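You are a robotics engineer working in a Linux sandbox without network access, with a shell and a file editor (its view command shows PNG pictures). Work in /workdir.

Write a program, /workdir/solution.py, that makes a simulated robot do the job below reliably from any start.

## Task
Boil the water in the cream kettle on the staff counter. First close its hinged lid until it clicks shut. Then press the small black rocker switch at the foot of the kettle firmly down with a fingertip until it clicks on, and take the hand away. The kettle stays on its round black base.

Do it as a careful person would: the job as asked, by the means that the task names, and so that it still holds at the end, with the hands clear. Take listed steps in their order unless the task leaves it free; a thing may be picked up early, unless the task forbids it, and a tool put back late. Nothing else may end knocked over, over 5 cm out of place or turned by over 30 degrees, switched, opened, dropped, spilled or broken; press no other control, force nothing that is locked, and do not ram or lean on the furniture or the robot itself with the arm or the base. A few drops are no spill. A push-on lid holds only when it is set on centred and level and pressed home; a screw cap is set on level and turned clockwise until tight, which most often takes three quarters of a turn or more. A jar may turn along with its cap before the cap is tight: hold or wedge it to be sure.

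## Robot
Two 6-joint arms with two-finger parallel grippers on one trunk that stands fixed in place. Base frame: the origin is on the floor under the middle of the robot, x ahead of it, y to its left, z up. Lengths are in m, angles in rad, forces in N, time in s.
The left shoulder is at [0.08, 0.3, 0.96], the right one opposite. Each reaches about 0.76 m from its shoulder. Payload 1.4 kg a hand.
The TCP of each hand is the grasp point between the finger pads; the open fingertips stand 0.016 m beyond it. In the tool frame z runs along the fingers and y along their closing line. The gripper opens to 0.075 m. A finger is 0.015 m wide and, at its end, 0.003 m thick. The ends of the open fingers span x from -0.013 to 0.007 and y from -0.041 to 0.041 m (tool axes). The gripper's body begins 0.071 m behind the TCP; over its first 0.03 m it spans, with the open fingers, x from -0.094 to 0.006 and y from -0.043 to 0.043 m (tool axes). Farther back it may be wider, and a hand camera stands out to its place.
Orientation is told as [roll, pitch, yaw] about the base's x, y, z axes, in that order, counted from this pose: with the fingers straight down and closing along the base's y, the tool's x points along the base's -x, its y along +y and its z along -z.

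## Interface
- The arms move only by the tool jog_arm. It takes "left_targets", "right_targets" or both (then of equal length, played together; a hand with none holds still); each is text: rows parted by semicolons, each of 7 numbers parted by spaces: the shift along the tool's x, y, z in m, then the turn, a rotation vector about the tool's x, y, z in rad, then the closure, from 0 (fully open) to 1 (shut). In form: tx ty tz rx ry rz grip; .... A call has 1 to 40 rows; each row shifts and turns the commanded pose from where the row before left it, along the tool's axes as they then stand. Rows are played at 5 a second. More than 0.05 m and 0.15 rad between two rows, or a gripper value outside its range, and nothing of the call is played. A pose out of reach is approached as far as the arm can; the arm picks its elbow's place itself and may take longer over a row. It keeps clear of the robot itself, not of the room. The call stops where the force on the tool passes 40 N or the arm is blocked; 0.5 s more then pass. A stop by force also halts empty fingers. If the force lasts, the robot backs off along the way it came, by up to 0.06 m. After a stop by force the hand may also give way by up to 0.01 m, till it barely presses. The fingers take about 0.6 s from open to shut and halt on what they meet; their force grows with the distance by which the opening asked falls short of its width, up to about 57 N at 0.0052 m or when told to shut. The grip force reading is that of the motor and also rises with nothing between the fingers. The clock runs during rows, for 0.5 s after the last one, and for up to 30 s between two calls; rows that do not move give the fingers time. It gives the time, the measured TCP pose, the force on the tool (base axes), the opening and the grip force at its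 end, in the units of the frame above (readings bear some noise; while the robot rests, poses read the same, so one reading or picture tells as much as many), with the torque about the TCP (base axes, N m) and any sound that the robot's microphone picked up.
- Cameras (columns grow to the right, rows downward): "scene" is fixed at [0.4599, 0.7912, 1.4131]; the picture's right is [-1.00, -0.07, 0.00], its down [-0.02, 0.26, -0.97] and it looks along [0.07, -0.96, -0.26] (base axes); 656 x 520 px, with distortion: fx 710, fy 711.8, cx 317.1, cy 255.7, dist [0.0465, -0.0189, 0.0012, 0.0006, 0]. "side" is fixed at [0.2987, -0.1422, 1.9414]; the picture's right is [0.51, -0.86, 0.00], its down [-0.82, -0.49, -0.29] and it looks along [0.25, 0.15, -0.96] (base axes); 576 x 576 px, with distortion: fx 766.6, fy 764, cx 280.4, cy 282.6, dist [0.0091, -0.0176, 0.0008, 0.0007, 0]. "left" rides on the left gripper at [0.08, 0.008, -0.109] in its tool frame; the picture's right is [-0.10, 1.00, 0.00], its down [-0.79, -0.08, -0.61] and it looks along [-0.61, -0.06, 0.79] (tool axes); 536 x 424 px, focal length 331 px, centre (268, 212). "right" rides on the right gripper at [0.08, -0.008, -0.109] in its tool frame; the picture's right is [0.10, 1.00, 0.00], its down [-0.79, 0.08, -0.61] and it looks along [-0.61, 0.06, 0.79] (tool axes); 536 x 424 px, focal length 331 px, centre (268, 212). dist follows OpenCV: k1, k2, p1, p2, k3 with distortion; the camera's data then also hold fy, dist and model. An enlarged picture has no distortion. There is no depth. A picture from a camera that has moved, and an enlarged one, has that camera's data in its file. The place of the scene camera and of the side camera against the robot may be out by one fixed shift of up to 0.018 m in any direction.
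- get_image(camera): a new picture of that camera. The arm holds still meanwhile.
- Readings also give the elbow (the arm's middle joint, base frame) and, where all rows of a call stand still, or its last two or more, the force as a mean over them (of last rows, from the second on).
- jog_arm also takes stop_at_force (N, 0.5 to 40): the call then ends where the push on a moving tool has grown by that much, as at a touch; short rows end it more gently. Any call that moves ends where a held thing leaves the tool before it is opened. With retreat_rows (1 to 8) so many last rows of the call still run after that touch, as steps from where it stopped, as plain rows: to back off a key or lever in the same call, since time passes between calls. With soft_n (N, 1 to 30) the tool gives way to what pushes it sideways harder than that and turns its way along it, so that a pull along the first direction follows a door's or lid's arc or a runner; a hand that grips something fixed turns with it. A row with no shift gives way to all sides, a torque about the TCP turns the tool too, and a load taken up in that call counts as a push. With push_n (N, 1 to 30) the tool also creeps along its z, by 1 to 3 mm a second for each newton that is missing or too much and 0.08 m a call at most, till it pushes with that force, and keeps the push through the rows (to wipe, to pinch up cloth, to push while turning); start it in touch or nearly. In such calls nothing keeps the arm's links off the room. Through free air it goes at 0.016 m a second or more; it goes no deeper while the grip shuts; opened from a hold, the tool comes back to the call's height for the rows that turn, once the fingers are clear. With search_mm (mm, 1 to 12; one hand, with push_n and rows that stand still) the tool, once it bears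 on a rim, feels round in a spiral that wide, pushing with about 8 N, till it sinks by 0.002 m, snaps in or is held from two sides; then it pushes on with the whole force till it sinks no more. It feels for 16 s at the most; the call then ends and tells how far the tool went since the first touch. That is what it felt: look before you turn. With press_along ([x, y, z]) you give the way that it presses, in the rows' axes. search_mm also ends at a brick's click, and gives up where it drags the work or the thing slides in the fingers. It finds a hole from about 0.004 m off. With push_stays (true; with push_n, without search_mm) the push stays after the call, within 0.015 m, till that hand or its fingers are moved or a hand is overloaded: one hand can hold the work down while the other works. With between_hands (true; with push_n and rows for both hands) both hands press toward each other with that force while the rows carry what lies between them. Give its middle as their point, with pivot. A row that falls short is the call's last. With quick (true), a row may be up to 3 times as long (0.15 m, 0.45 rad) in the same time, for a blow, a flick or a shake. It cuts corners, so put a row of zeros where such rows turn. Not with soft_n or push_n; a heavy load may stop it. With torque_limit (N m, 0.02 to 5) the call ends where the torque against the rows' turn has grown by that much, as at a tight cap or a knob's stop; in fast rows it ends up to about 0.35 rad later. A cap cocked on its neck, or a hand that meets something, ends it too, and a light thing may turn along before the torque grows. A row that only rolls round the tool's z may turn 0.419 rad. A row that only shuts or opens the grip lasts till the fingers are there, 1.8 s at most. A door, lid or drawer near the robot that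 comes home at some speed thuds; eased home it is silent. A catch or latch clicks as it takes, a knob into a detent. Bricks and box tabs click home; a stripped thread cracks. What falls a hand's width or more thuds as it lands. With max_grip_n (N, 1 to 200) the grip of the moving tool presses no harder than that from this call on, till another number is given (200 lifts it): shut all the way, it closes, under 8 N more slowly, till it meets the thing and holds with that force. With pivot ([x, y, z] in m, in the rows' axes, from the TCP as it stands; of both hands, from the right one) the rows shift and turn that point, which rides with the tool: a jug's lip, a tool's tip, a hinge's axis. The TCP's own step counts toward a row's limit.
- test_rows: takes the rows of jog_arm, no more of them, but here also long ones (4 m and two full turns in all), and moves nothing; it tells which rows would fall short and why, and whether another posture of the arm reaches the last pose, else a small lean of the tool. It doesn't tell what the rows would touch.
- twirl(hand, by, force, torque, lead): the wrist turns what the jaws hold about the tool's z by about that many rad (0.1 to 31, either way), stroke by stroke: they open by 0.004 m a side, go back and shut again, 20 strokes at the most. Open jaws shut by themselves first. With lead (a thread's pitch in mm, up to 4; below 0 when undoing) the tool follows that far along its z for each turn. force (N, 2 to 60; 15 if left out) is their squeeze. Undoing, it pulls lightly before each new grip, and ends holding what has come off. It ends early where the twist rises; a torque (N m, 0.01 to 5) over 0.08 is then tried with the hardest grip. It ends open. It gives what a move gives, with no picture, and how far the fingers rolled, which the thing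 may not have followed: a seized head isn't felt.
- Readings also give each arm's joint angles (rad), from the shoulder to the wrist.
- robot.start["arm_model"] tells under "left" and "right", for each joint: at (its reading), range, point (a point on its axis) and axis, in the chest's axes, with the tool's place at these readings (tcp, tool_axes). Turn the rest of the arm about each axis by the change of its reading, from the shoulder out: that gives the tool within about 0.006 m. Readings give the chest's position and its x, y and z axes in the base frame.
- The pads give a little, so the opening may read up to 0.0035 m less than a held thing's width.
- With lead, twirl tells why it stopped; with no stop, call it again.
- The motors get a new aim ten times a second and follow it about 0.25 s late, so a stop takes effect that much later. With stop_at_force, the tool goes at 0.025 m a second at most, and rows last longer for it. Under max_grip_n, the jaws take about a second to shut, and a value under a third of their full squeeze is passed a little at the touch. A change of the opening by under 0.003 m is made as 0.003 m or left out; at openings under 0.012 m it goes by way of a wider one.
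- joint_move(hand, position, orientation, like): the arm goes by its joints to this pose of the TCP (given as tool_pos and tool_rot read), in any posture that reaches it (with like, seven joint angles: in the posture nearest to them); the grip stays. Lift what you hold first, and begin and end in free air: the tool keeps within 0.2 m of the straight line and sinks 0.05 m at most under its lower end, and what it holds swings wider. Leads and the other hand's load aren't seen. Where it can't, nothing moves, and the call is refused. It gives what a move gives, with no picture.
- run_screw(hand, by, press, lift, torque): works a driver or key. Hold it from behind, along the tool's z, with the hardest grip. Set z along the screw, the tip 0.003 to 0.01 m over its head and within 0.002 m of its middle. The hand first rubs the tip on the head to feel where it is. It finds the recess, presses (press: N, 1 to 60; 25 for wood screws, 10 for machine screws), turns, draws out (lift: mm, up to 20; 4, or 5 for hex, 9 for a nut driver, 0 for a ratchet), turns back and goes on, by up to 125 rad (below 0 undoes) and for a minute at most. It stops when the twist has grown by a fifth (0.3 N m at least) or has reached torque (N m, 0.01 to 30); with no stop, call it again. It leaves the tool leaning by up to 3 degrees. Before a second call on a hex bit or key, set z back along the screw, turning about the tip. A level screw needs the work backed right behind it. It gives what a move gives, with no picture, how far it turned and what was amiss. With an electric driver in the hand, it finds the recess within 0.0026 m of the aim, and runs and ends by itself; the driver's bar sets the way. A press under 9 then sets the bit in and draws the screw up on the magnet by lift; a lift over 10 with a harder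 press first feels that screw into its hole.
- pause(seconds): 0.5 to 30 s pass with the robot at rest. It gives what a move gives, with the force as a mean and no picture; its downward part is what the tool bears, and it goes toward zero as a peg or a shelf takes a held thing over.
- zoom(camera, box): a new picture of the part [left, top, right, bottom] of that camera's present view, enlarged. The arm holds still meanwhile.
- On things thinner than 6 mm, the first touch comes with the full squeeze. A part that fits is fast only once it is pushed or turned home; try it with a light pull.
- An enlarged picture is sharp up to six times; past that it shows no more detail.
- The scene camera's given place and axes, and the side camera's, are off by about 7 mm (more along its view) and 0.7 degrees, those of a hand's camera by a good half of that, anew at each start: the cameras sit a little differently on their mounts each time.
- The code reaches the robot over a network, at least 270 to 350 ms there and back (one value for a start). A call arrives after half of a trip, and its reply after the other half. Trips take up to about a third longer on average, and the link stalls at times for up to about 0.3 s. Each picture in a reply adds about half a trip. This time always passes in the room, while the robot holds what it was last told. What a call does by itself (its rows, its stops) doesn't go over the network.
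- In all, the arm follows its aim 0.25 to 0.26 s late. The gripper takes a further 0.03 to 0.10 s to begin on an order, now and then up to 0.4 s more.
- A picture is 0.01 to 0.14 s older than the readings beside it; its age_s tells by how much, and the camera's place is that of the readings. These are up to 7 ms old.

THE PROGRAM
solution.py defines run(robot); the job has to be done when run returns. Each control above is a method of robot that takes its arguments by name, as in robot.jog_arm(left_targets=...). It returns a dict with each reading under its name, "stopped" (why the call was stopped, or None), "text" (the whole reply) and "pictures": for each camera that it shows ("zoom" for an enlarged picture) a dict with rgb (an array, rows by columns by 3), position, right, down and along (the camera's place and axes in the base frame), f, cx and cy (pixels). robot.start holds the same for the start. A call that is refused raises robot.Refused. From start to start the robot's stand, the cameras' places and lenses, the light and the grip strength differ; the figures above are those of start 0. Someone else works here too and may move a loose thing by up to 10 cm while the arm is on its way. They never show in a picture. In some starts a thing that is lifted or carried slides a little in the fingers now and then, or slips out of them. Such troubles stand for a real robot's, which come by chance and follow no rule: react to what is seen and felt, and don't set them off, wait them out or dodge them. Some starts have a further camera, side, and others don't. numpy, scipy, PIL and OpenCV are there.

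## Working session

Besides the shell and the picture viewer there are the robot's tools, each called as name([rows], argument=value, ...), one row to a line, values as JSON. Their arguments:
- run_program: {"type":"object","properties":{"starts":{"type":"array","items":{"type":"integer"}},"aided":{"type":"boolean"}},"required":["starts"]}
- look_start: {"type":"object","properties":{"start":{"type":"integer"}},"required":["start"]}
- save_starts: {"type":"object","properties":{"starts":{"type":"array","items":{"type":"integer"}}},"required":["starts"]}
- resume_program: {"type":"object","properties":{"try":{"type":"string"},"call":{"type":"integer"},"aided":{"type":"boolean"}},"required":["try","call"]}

Start 0 reads:
t: 0.0
left_tool_pos: [0.3976, 0.2998, 0.8853]
left_tool_rot: [0.009, -0.003, -0.009]
left_force: [0.5, -0.6, -0.1]
left_torque: [-0.01, 0.02, -0.03]
left_grip_width: 0.0749
left_finger_force: 0.0
left_joint angles: [0.005, 0.464, 0.0, 1.628, 1.045, 1.58, -0.003]
left_elbow: [0.1979, 0.2988, 1.196]
right_tool_pos: [0.3979, -0.3016, 0.8841]
right_tool_rot: [0.007, -0.004, -0.004]
right_force: [1.0, -0.6, 0.1]
right_torque: [-0.01, -0.02, -0.02]
right_grip_width: 0.0749
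right_finger_force: 0.1
right_joint angles: [-0.007, 0.468, 0.0, 1.628, 1.042, 1.564, -0.003]
right_elbow: [0.199, -0.301, 1.1961]
chest position: [-0.0001, 0.0, 0.96]
chest axes: [[1.0, 0.0, 0.0], [0.0, 1.0, 0.0], [0.0, 0.0, 1.0]]
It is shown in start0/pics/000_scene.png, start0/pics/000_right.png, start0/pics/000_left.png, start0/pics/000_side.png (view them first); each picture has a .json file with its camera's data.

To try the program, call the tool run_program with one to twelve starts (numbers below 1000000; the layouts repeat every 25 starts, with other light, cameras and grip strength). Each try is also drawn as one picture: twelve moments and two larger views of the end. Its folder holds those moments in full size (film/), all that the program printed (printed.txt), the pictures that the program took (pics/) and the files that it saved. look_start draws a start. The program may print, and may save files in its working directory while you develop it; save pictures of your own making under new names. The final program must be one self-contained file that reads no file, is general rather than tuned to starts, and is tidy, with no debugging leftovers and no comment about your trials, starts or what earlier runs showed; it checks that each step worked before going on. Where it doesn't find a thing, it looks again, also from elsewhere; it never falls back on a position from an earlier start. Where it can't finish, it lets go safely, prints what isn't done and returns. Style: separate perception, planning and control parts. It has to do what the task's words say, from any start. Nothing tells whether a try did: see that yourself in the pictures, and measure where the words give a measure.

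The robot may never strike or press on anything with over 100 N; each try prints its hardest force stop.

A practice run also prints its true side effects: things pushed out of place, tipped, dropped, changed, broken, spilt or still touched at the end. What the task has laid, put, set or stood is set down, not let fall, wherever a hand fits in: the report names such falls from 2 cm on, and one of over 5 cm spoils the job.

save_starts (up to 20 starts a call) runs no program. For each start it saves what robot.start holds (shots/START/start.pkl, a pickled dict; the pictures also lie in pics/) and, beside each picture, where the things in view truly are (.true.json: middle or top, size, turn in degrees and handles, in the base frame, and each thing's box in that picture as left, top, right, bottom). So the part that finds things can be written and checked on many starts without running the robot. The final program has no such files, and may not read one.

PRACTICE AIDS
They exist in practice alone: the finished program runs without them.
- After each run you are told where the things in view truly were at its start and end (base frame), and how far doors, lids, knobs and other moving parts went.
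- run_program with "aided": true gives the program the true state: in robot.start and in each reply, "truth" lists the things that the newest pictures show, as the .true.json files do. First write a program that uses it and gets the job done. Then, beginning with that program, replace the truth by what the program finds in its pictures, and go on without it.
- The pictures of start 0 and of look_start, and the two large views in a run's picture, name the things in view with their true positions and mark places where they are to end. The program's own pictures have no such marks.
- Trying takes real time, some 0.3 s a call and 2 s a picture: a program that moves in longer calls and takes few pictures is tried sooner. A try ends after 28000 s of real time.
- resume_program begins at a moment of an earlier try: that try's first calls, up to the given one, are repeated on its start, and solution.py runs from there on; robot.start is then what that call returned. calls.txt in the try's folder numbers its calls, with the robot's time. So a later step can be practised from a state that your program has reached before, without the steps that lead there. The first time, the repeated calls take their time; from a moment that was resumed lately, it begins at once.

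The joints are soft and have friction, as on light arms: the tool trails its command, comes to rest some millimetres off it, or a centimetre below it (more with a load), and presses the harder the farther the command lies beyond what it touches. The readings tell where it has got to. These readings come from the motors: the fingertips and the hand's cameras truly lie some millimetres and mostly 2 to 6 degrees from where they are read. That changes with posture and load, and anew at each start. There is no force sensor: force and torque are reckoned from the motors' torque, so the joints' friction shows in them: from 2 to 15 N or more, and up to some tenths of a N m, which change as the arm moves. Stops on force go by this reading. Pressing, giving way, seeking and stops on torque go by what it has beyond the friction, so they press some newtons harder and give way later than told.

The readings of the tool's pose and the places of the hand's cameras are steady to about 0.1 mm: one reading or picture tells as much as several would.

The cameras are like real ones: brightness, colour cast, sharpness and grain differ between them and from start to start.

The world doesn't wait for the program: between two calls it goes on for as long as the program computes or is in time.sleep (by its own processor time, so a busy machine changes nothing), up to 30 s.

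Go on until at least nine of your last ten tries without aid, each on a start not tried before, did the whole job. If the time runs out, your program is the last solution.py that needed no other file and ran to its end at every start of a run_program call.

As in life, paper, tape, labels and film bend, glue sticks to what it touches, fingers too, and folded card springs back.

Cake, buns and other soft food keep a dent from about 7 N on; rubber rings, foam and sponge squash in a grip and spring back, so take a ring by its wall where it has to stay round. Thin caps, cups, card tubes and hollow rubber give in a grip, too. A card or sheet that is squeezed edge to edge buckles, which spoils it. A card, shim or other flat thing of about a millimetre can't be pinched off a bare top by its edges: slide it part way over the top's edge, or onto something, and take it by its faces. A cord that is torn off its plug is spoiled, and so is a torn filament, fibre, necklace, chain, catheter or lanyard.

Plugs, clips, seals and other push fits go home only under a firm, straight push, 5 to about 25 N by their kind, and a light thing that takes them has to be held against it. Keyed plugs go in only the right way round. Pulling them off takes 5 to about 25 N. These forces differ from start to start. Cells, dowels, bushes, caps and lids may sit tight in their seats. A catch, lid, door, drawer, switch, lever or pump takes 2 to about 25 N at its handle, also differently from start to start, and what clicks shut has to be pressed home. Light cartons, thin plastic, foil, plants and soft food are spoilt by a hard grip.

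```bash
cd /workdir; ls -laR . | head -50; for f in start0/pics/*.json; do echo $f; cat $f; echo; done; nproc; python3 -c "import cv2, scipy, numpy; print(cv2.__version__, scipy.__version__, numpy.__version__)"
```

```text
.:
total 16
drwxr-xr-x  4 agent agent 4096 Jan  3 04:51 .
drwxr-xr-x 22 root  root  4096 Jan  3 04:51 ..
drwxr-xr-x  2 agent agent 4096 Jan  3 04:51 pics
drwxr-xr-x  3 agent agent 4096 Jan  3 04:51 start0

./pics:
total 8
drwxr-xr-x 2 agent agent 4096 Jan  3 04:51 .
drwxr-xr-x 4 agent agent 4096 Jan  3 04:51 ..

./start0:
total 12
drwxr-xr-x 3 agent agent 4096 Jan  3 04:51 .
drwxr-xr-x 4 agent agent 4096 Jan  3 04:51 ..
drwxr-xr-x 2 agent agent 4096 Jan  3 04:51 pics

./start0/pics:
total 1288
drwxr-xr-x 2 agent agent   4096 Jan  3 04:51 .
drwxr-xr-x 3 agent agent   4096 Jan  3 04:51 ..
-rw-r--r-- 1 agent agent    199 Jan  1  1970 000_left.json
-rw-r--r-- 1 agent agent 224715 Jan  1  1970 000_left.png
-rw-r--r-- 1 agent agent    197 Jan  1  1970 000_right.json
-rw-r--r-- 1 agent agent 210932 Jan  1  1970 000_right.png
-rw-r--r-- 1 agent agent    275 Jan  1  1970 000_scene.json
-rw-r--r-- 1 agent agent 443768 Jan  1  1970 000_scene.png
-rw-r--r-- 1 agent agent    276 Jan  1  1970 000_side.json
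-rw-r--r-- 1 agent agent 406810 Jan  1  1970 000_side.png
start0/pics/000_left.json
{"position": [0.3165, 0.3059, 0.9934], "right": [0.1054, 0.9944, 0.0083], "down": [0.7839, -0.0882, 0.6146], "along": [0.6119, -0.0582, -0.7888], "f": 331.0, "cx": 268.0, "cy": 212.0, "age_s": 0.129}
start0/pics/000_right.json
{"position": [0.3179, -0.3097, 0.9929], "right": [-0.0951, 0.9954, 0.0065], "down": [0.7848, 0.071, 0.6157], "along": [0.6123, 0.0637, -0.788], "f": 331.0, "cx": 268.0, "cy": 212.0, "age_s": 0.105}
start0/pics/000_scene.json
{"position": [0.4599, 0.7912, 1.4131], "right": [-0.9975, -0.071, 0.0], "down": [-0.0186, 0.261, -0.9652], "along": [0.0685, -0.9627, -0.2616], "f": 710.0, "cx": 317.1, "cy": 255.7, "fy": 711.8, "dist": [0.0465, -0.0189, 0.0012, 0.0006, 0], "model": "radial", "age_s": 0.112}
start0/pics/000_side.json
{"position": [0.2987, -0.1422, 1.9414], "right": [0.5131, -0.8583, 0.0], "down": [-0.821, -0.4908, -0.2916], "along": [0.2502, 0.1496, -0.9566], "f": 766.6, "cx": 280.4, "cy": 282.6, "fy": 764.0, "dist": [0.0091, -0.0176, 0.0008, 0.0007, 0], "model": "radial", "age_s": 0.122}
2
4.12.0 1.16.1 2.3.5
```

View /workdir/start0/pics/000_scene.png

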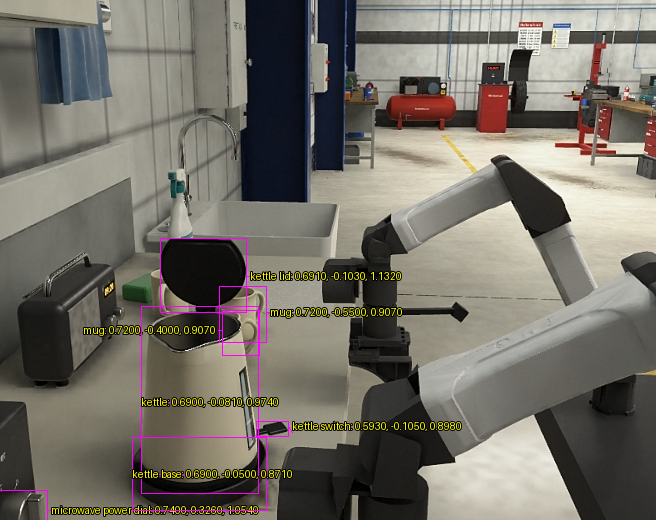

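View /workdir/start0/pics/000_right.png

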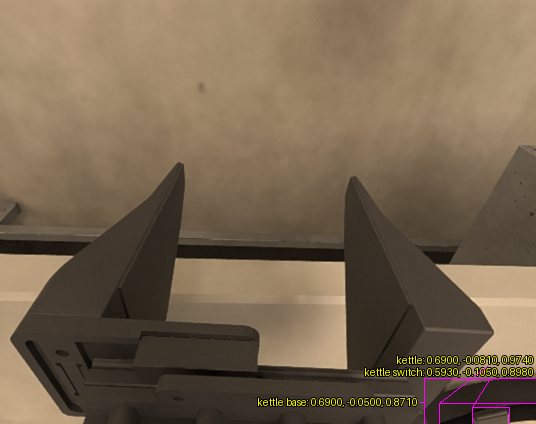

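View /workdir/start0/pics/000_left.png

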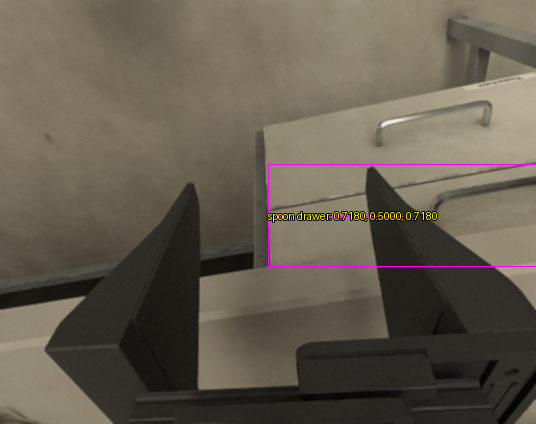

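View /workdir/start0/pics/000_side.png

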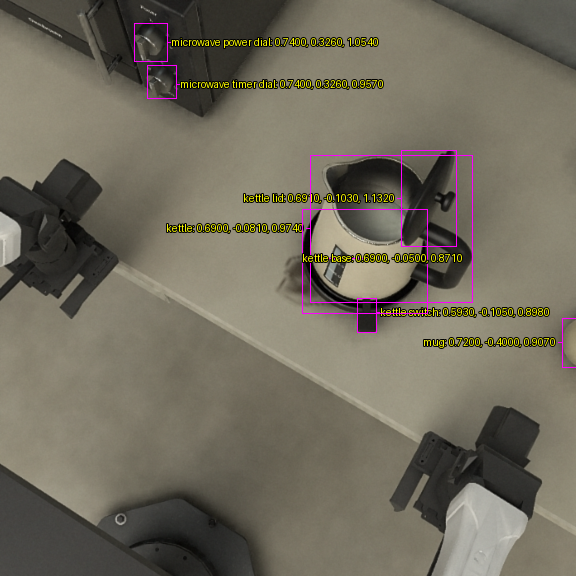

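save_starts(starts=[0,1,2,3,4,5,6,7,8,9,10,11,12,13,14,15,16,17,18,19])

```text
shots/0: start.pkl, pics/000_scene.true.json, pics/000_right.true.json, pics/000_left.true.json, pics/000_side.true.json
shots/1: start.pkl, pics/000_scene.true.json, pics/000_right.true.json, pics/000_left.true.json, pics/000_side.true.json
shots/2: start.pkl, pics/000_scene.true.json, pics/000_right.true.json, pics/000_left.true.json, pics/000_side.true.json
shots/3: start.pkl, pics/000_scene.true.json, pics/000_right.true.json, pics/000_left.true.json, pics/000_side.true.json
shots/4: start.pkl, pics/000_scene.true.json, pics/000_right.true.json, pics/000_left.true.json, pics/000_side.true.json
shots/5: start.pkl, pics/000_scene.true.json, pics/000_right.true.json, pics/000_left.true.json, pics/000_side.true.json
shots/6: start.pkl, pics/000_scene.true.json, pics/000_right.true.json, pics/000_left.true.json, pics/000_side.true.json
shots/7: start.pkl, pics/000_scene.true.json, pics/000_right.true.json, pics/000_left.true.json, pics/000_side.true.json
shots/8: start.pkl, pics/000_scene.true.json, pics/000_right.true.json, pics/000_left.true.json, pics/000_side.true.json
shots/9: start.pkl, pics/000_scene.true.json, pics/000_right.true.json, pics/000_left.true.json, pics/000_side.true.json
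shots/10: start.pkl, pics/000_scene.true.json, pics/000_right.true.json, pics/000_left.true.json, pics/000_side.true.json
shots/11: start.pkl, pics/000_scene.true.json, pics/000_right.true.json, pics/000_left.true.json, pics/000_side.true.json
shots/12: start.pkl, pics/000_scene.true.json, pics/000_right.true.json, pics/000_left.true.json, pics/000_side.true.json
shots/13: start.pkl, pics/000_scene.true.json, pics/000_right.true.json, pics/000_left.true.json, pics/000_side.true.json
shots/14: start.pkl, pics/000_scene.true.json, pics/000_right.true.json, pics/000_left.true.json, pics/000_side.true.json
shots/15: start.pkl, pics/000_scene.true.json, pics/000_right.true.json, pics/000_left.true.json, pics/000_side.true.json
shots/16: start.pkl, pics/000_scene.true.json, pics/000_right.true.json, pics/000_left.true.json, pics/000_side.true.json
shots/17: start.pkl, pics/000_scene.true.json, pics/000_right.true.json, pics/000_left.true.json, pics/000_side.true.json
shots/18: start.pkl, pics/000_scene.true.json, pics/000_right.true.json, pics/000_left.true.json, pics/000_side.true.json
shots/19: start.pkl, pics/000_scene.true.json, pics/000_right.true.json, pics/000_left.true.json, pics/000_side.true.json
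```

```bash
cd /workdir; ls shots/0 shots/0/pics shots/1/pics; cat shots/0/pics/000_scene.true.json; echo; cat shots/0/pics/000_side.true.json; python3 -c "
import pickle
s=pickle.load(open('shots/0/start.pkl','rb'))
for k,v in s.items():
    if k=='pictures':
        for c,p in v.items(): print(c,{a:(b.shape if a=='rgb' else b) for a,b in p.items()})
    else: print(k,repr(v))
"
```

```text
shots/0:
pics
start.pkl

shots/0/pics:
000_left.json
000_left.png
000_left.true.json
000_right.json
000_right.png
000_right.true.json
000_scene.json
000_scene.png
000_scene.true.json
000_side.json
000_side.png
000_side.true.json

shots/1/pics:
000_left.json
000_left.png
000_left.true.json
000_right.json
000_right.png
000_right.true.json
000_scene.json
000_scene.png
000_scene.true.json
000_side.json
000_side.png
000_side.true.json
{"time_s": 0.0, "things": [{"name": "kettle lid", "centre": [0.691, -0.103, 1.132], "handles": [[0.69, -0.124, 1.152]], "moves": "turns", "axis": [1.0, 0.0, 0.0], "pivot": [0.69, -0.112, 1.075], "now": 81.8, "shut_open": [0.0, 82.0], "box": [160, 238, 246, 312]}, {"name": "kettle switch", "centre": [0.593, -0.105, 0.898], "handles": [[0.589, -0.108, 0.902]], "moves": "turns", "axis": [0.5, -0.87, 0.0], "pivot": [0.627, -0.086, 0.898], "now": -0.0, "shut_open": [0.0, 14.0], "box": [256, 421, 288, 436]}, {"name": "mug", "centre": [0.72, -0.4, 0.907], "size": [0.116, 0.078, 0.095], "yaw": -155.0, "tilt": 0, "foot_top_z": [0.86, 0.955], "handles": [[0.671, -0.423, 0.915]], "box": [222, 310, 259, 355]}, {"name": "microwave timer dial", "centre": [0.74, 0.326, 0.957], "handles": [[0.74, 0.326, 0.957]], "moves": "turns", "axis": [1.0, 0.0, 0.0], "pivot": [0.754, 0.326, 0.957], "now": 0.0, "shut_open": [0.0, 300.0]}, {"name": "kettle", "centre": [0.69, -0.081, 0.974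], "size": [0.219, 0.156, 0.196], "yaw": -90.0, "tilt": 0, "foot_top_z": [0.876, 1.072], "handles": [[0.69, -0.175, 0.989]], "box": [141, 306, 258, 493]}, {"name": "microwave power dial", "centre": [0.74, 0.326, 1.054], "handles": [[0.74, 0.326, 1.054]], "moves": "turns", "axis": [1.0, 0.0, 0.0], "pivot": [0.754, 0.326, 1.054], "now": 180.0, "shut_open": [0.0, 180.0], "box": [-8, 490, 47, 529]}, {"name": "kettle base", "centre": [0.69, -0.05, 0.871], "size": [0.179, 0.179, 0.023], "yaw": -90.0, "tilt": 0, "foot_top_z": [0.86, 0.883], "box": [132, 437, 266, 510]}, {"name": "mug", "centre": [0.72, -0.55, 0.907], "size": [0.116, 0.078, 0.095], "yaw": -129.0, "tilt": 0, "foot_top_z": [0.86, 0.955], "handles": [[0.686, -0.592, 0.915]], "box": [219, 286, 266, 342]}, {"name": "spoon drawer", "centre": [0.718, 0.5, 0.718], "handles": [[0.517, 0.5, 0.752]], "moves": "slides", "axis": [-1.0, 0.0, 0.0], "now": 0.0, "shut_open": [0.0, 0.36]}]}
{"time_s": 0.0, "things": [{"name": "kettle lid", "centre": [0.691, -0.103, 1.132], "handles": [[0.69, -0.124, 1.152]], "moves": "turns", "axis": [1.0, 0.0, 0.0], "pivot": [0.69, -0.112, 1.075], "now": 81.8, "shut_open": [0.0, 82.0], "box": [401, 150, 456, 246]}, {"name": "kettle switch", "centre": [0.593, -0.105, 0.898], "handles": [[0.589, -0.108, 0.902]], "moves": "turns", "axis": [0.5, -0.87, 0.0], "pivot": [0.627, -0.086, 0.898], "now": -0.0, "shut_open": [0.0, 14.0], "box": [357, 298, 376, 332]}, {"name": "mug", "centre": [0.72, -0.4, 0.907], "size": [0.116, 0.078, 0.095], "yaw": -155.0, "tilt": 0, "foot_top_z": [0.86, 0.955], "handles": [[0.671, -0.423, 0.915]], "box": [562, 318, 578, 367]}, {"name": "microwave timer dial", "centre": [0.74, 0.326, 0.957], "handles": [[0.74, 0.326, 0.957]], "moves": "turns", "axis": [1.0, 0.0, 0.0], "pivot":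 [0.754, 0.326, 0.957], "now": 0.0, "shut_open": [0.0, 300.0], "box": [147, 65, 176, 98]}, {"name": "kettle", "centre": [0.69, -0.081, 0.974], "size": [0.219, 0.156, 0.196], "yaw": -90.0, "tilt": 0, "foot_top_z": [0.876, 1.072], "handles": [[0.69, -0.175, 0.989]], "box": [310, 155, 472, 302]}, {"name": "microwave power dial", "centre": [0.74, 0.326, 1.054], "handles": [[0.74, 0.326, 1.054]], "moves": "turns", "axis": [1.0, 0.0, 0.0], "pivot": [0.754, 0.326, 1.054], "now": 180.0, "shut_open": [0.0, 180.0], "box": [134, 23, 167, 61]}, {"name": "kettle base", "centre": [0.69, -0.05, 0.871], "size": [0.179, 0.179, 0.023], "yaw": -90.0, "tilt": 0, "foot_top_z": [0.86, 0.883], "box": [302, 209, 427, 313]}, {"name": "mug", "centre": [0.72, -0.55, 0.907], "size": [0.116, 0.078, 0.095], "yaw": -129.0, "tilt": 0, "foot_top_z": [0.86, 0.955], "handles": [[0.686, -0.592, 0.915]]}, {"name": "spoon drawer", "centre": [0.718, 0.5, 0.718], "handles": [[0.517, 0.5, 0.752]], "moves": "slides", "axis": [-1.0, 0.0, 0.0], "now": 0.0, "shut_open": [0.0, 0.36]}]}stopped None
text 't: 0.0\nleft_tool_pos: [0.3976, 0.2998, 0.8853]\nleft_tool_rot: [0.009, -0.003, -0.009]\nleft_force: [0.5, -0.6, -0.1]\nleft_torque: [-0.01, 0.02, -0.03]\nleft_grip_width: 0.0749\nleft_finger_force: 0.0\nleft_joint angles: [0.005, 0.464, 0.0, 1.628, 1.045, 1.58, -0.003]\nleft_elbow: [0.1979, 0.2988, 1.196]\nright_tool_pos: [0.3979, -0.3016, 0.8841]\nright_tool_rot: [0.007, -0.004, -0.004]\nright_force: [1.0, -0.6, 0.1]\nright_torque: [-0.01, -0.02, -0.02]\nright_grip_width: 0.0749\nright_finger_force: 0.1\nright_joint angles: [-0.007, 0.468, 0.0, 1.628, 1.042, 1.564, -0.003]\nright_elbow: [0.199, -0.301, 1.1961]\nchest position: [-0.0001, 0.0, 0.96]\nchest axes: [[1.0, 0.0, 0.0], [0.0, 1.0, 0.0], [0.0, 0.0, 1.0]]'
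t 0.0
left_tool_pos [0.3976, 0.2998, 0.8853]
left_tool_rot [0.009, -0.003, -0.009]
left_force [0.5, -0.6, -0.1]
left_torque [-0.01, 0.02, -0.03]
left_grip_width 0.0749
left_finger_force 0.0
left_joint angles [0.005, 0.464, 0.0, 1.628, 1.045, 1.58, -0.003]
left_elbow [0.1979, 0.2988, 1.196]
right_tool_pos [0.3979, -0.3016, 0.8841]
right_tool_rot [0.007, -0.004, -0.004]
right_force [1.0, -0.6, 0.1]
right_torque [-0.01, -0.02, -0.02]
right_grip_width 0.0749
right_finger_force 0.1
right_joint angles [-0.007, 0.468, 0.0, 1.628, 1.042, 1.564, -0.003]
right_elbow [0.199, -0.301, 1.1961]
chest position [-0.0001, 0.0, 0.96]
chest axes [[1.0, 0.0, 0.0], [0.0, 1.0, 0.0], [0.0, 0.0, 1.0]]
scene {'position': array([0.4599, 0.7912, 1.4131]), 'right': array([-0.9975, -0.071 ,  0.    ]), 'down': array([-0.0186,  0.261 , -0.9652]), 'along': array([ 0.0685, -0.9627, -0.2616]), 'f': 710.0, 'cx': 317.1, 'cy': 255.7, 'fy': 711.8, 'dist': array([ 0.0465, -0.0189,  0.0012,  0.0006,  0.    ]), 'model': 'radial', 'age_s': 0.112, 'rgb': (520, 656, 3)}
right {'position': array([ 0.3179, -0.3097,  0.9929]), 'right': array([-0.0951,  0.9954,  0.0065]), 'down': array([0.7848, 0.071 , 0.6157]), 'along': array([ 0.6123,  0.0637, -0.788 ]), 'f': 331.0, 'cx': 268.0, 'cy': 212.0, 'age_s': 0.105, 'rgb': (424, 536, 3)}
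left {'position': array([0.3165, 0.3059, 0.9934]), 'right': array([0.1054, 0.9944, 0.0083]), 'down': array([ 0.7839, -0.0882,  0.6146]), 'along': array([ 0.6119, -0.0582, -0.7888]), 'f': 331.0, 'cx': 268.0, 'cy': 212.0, 'age_s': 0.129, 'rgb': (424, 536, 3)}
side {'position': array([ 0.2987, -0.1422,  1.9414]), 'right': array([ 0.5131, -0.8583,  0.    ]), 'down': array([-0.821 , -0.4908, -0.2916]), 'along': array([ 0.2502,  0.1496, -0.9566]), 'f': 766.6, 'cx': 280.4, 'cy': 282.6, 'fy': 764.0, 'dist': array([ 0.0091, -0.0176,  0.0008,  0.0007,  0.    ]), 'model': 'radial', 'age_s': 0.122, 'rgb': (576, 576, 3)}
arm_model {'left': {'at': [0.00506, 0.46496, 0.0, 1.62804, 1.0451, 1.57917, -0.00367], 'range': [[-2.58309, 3.01942], [-1.53589, 2.05949], [0.0, 0.0], [0.03491, 3.05433], [-1.53589, 1.53589], [0.03491, 3.10669], [-2.05949, 2.05949]], 'point': [[0.06, 0.3, -0.0409], [0.08, 0.2999, 0.0], [0.08, 0.2999, 0.0], [0.1984, 0.2993, 0.236], [0.4406, 0.2981, 0.1658], [0.4804, 0.2979, 0.0919], [0.441, 0.2984, 0.0565]], 'axis': [[0.0, 0.0, -1.0], [0.005, 1.0, 0.0], [0.0, 0.0, 0.0], [0.005, 1.0, 0.0], [0.005, 1.0, 0.0], [1.0, -0.005, 0.0035], [-0.0035, -0.0083, 1.0]], 'slides': [False, False, False, False, False, False, False], 'tcp': [0.3975, 0.2998, -0.0747], 'tool_axes': [[-1.0, 0.0087, -0.0034], [0.0087, 0.9999, 0.0083], [0.0035, 0.0083, -1.0]]}, 'right': {'at': [-0.00733, 0.4681, 0.0, 1.62857, 1.04161, 1.56382, -0.00419], 'range': [[-2.58309, 3.01942], [-1.53589, 2.05949], [0.0, 0.0], [0.03491, 3.05433], [-1.53589, 1.53589], [0.03491, 3.10669], [-2.05949, 2.05949]], 'point': [[0.06, -0.3, -0.0409], [0.08, -0.3001, 0.0], [0.08, -0.3001, 0.0], [0.1991, -0.301, 0.2356], [0.4411, -0.3028, 0.1645], [0.4809, -0.3031, 0.0906], [0.4415, -0.3026, 0.0552]], 'axis': [[0.0, 0.0, 1.0], [0.0074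, 1.0, 0.0], [0.0, 0.0, 0.0], [0.0074, 1.0, 0.0], [0.0074, 1.0, 0.0], [-1.0, 0.0074, -0.0032], [0.0032, 0.007, -1.0]], 'slides': [False, False, False, False, False, False, False], 'tcp': [0.3979, -0.3015, -0.0759], 'tool_axes': [[-1.0, 0.0033, -0.0032], [0.0033, 1.0, 0.007], [0.0032, 0.007, -1.0]]}}
```

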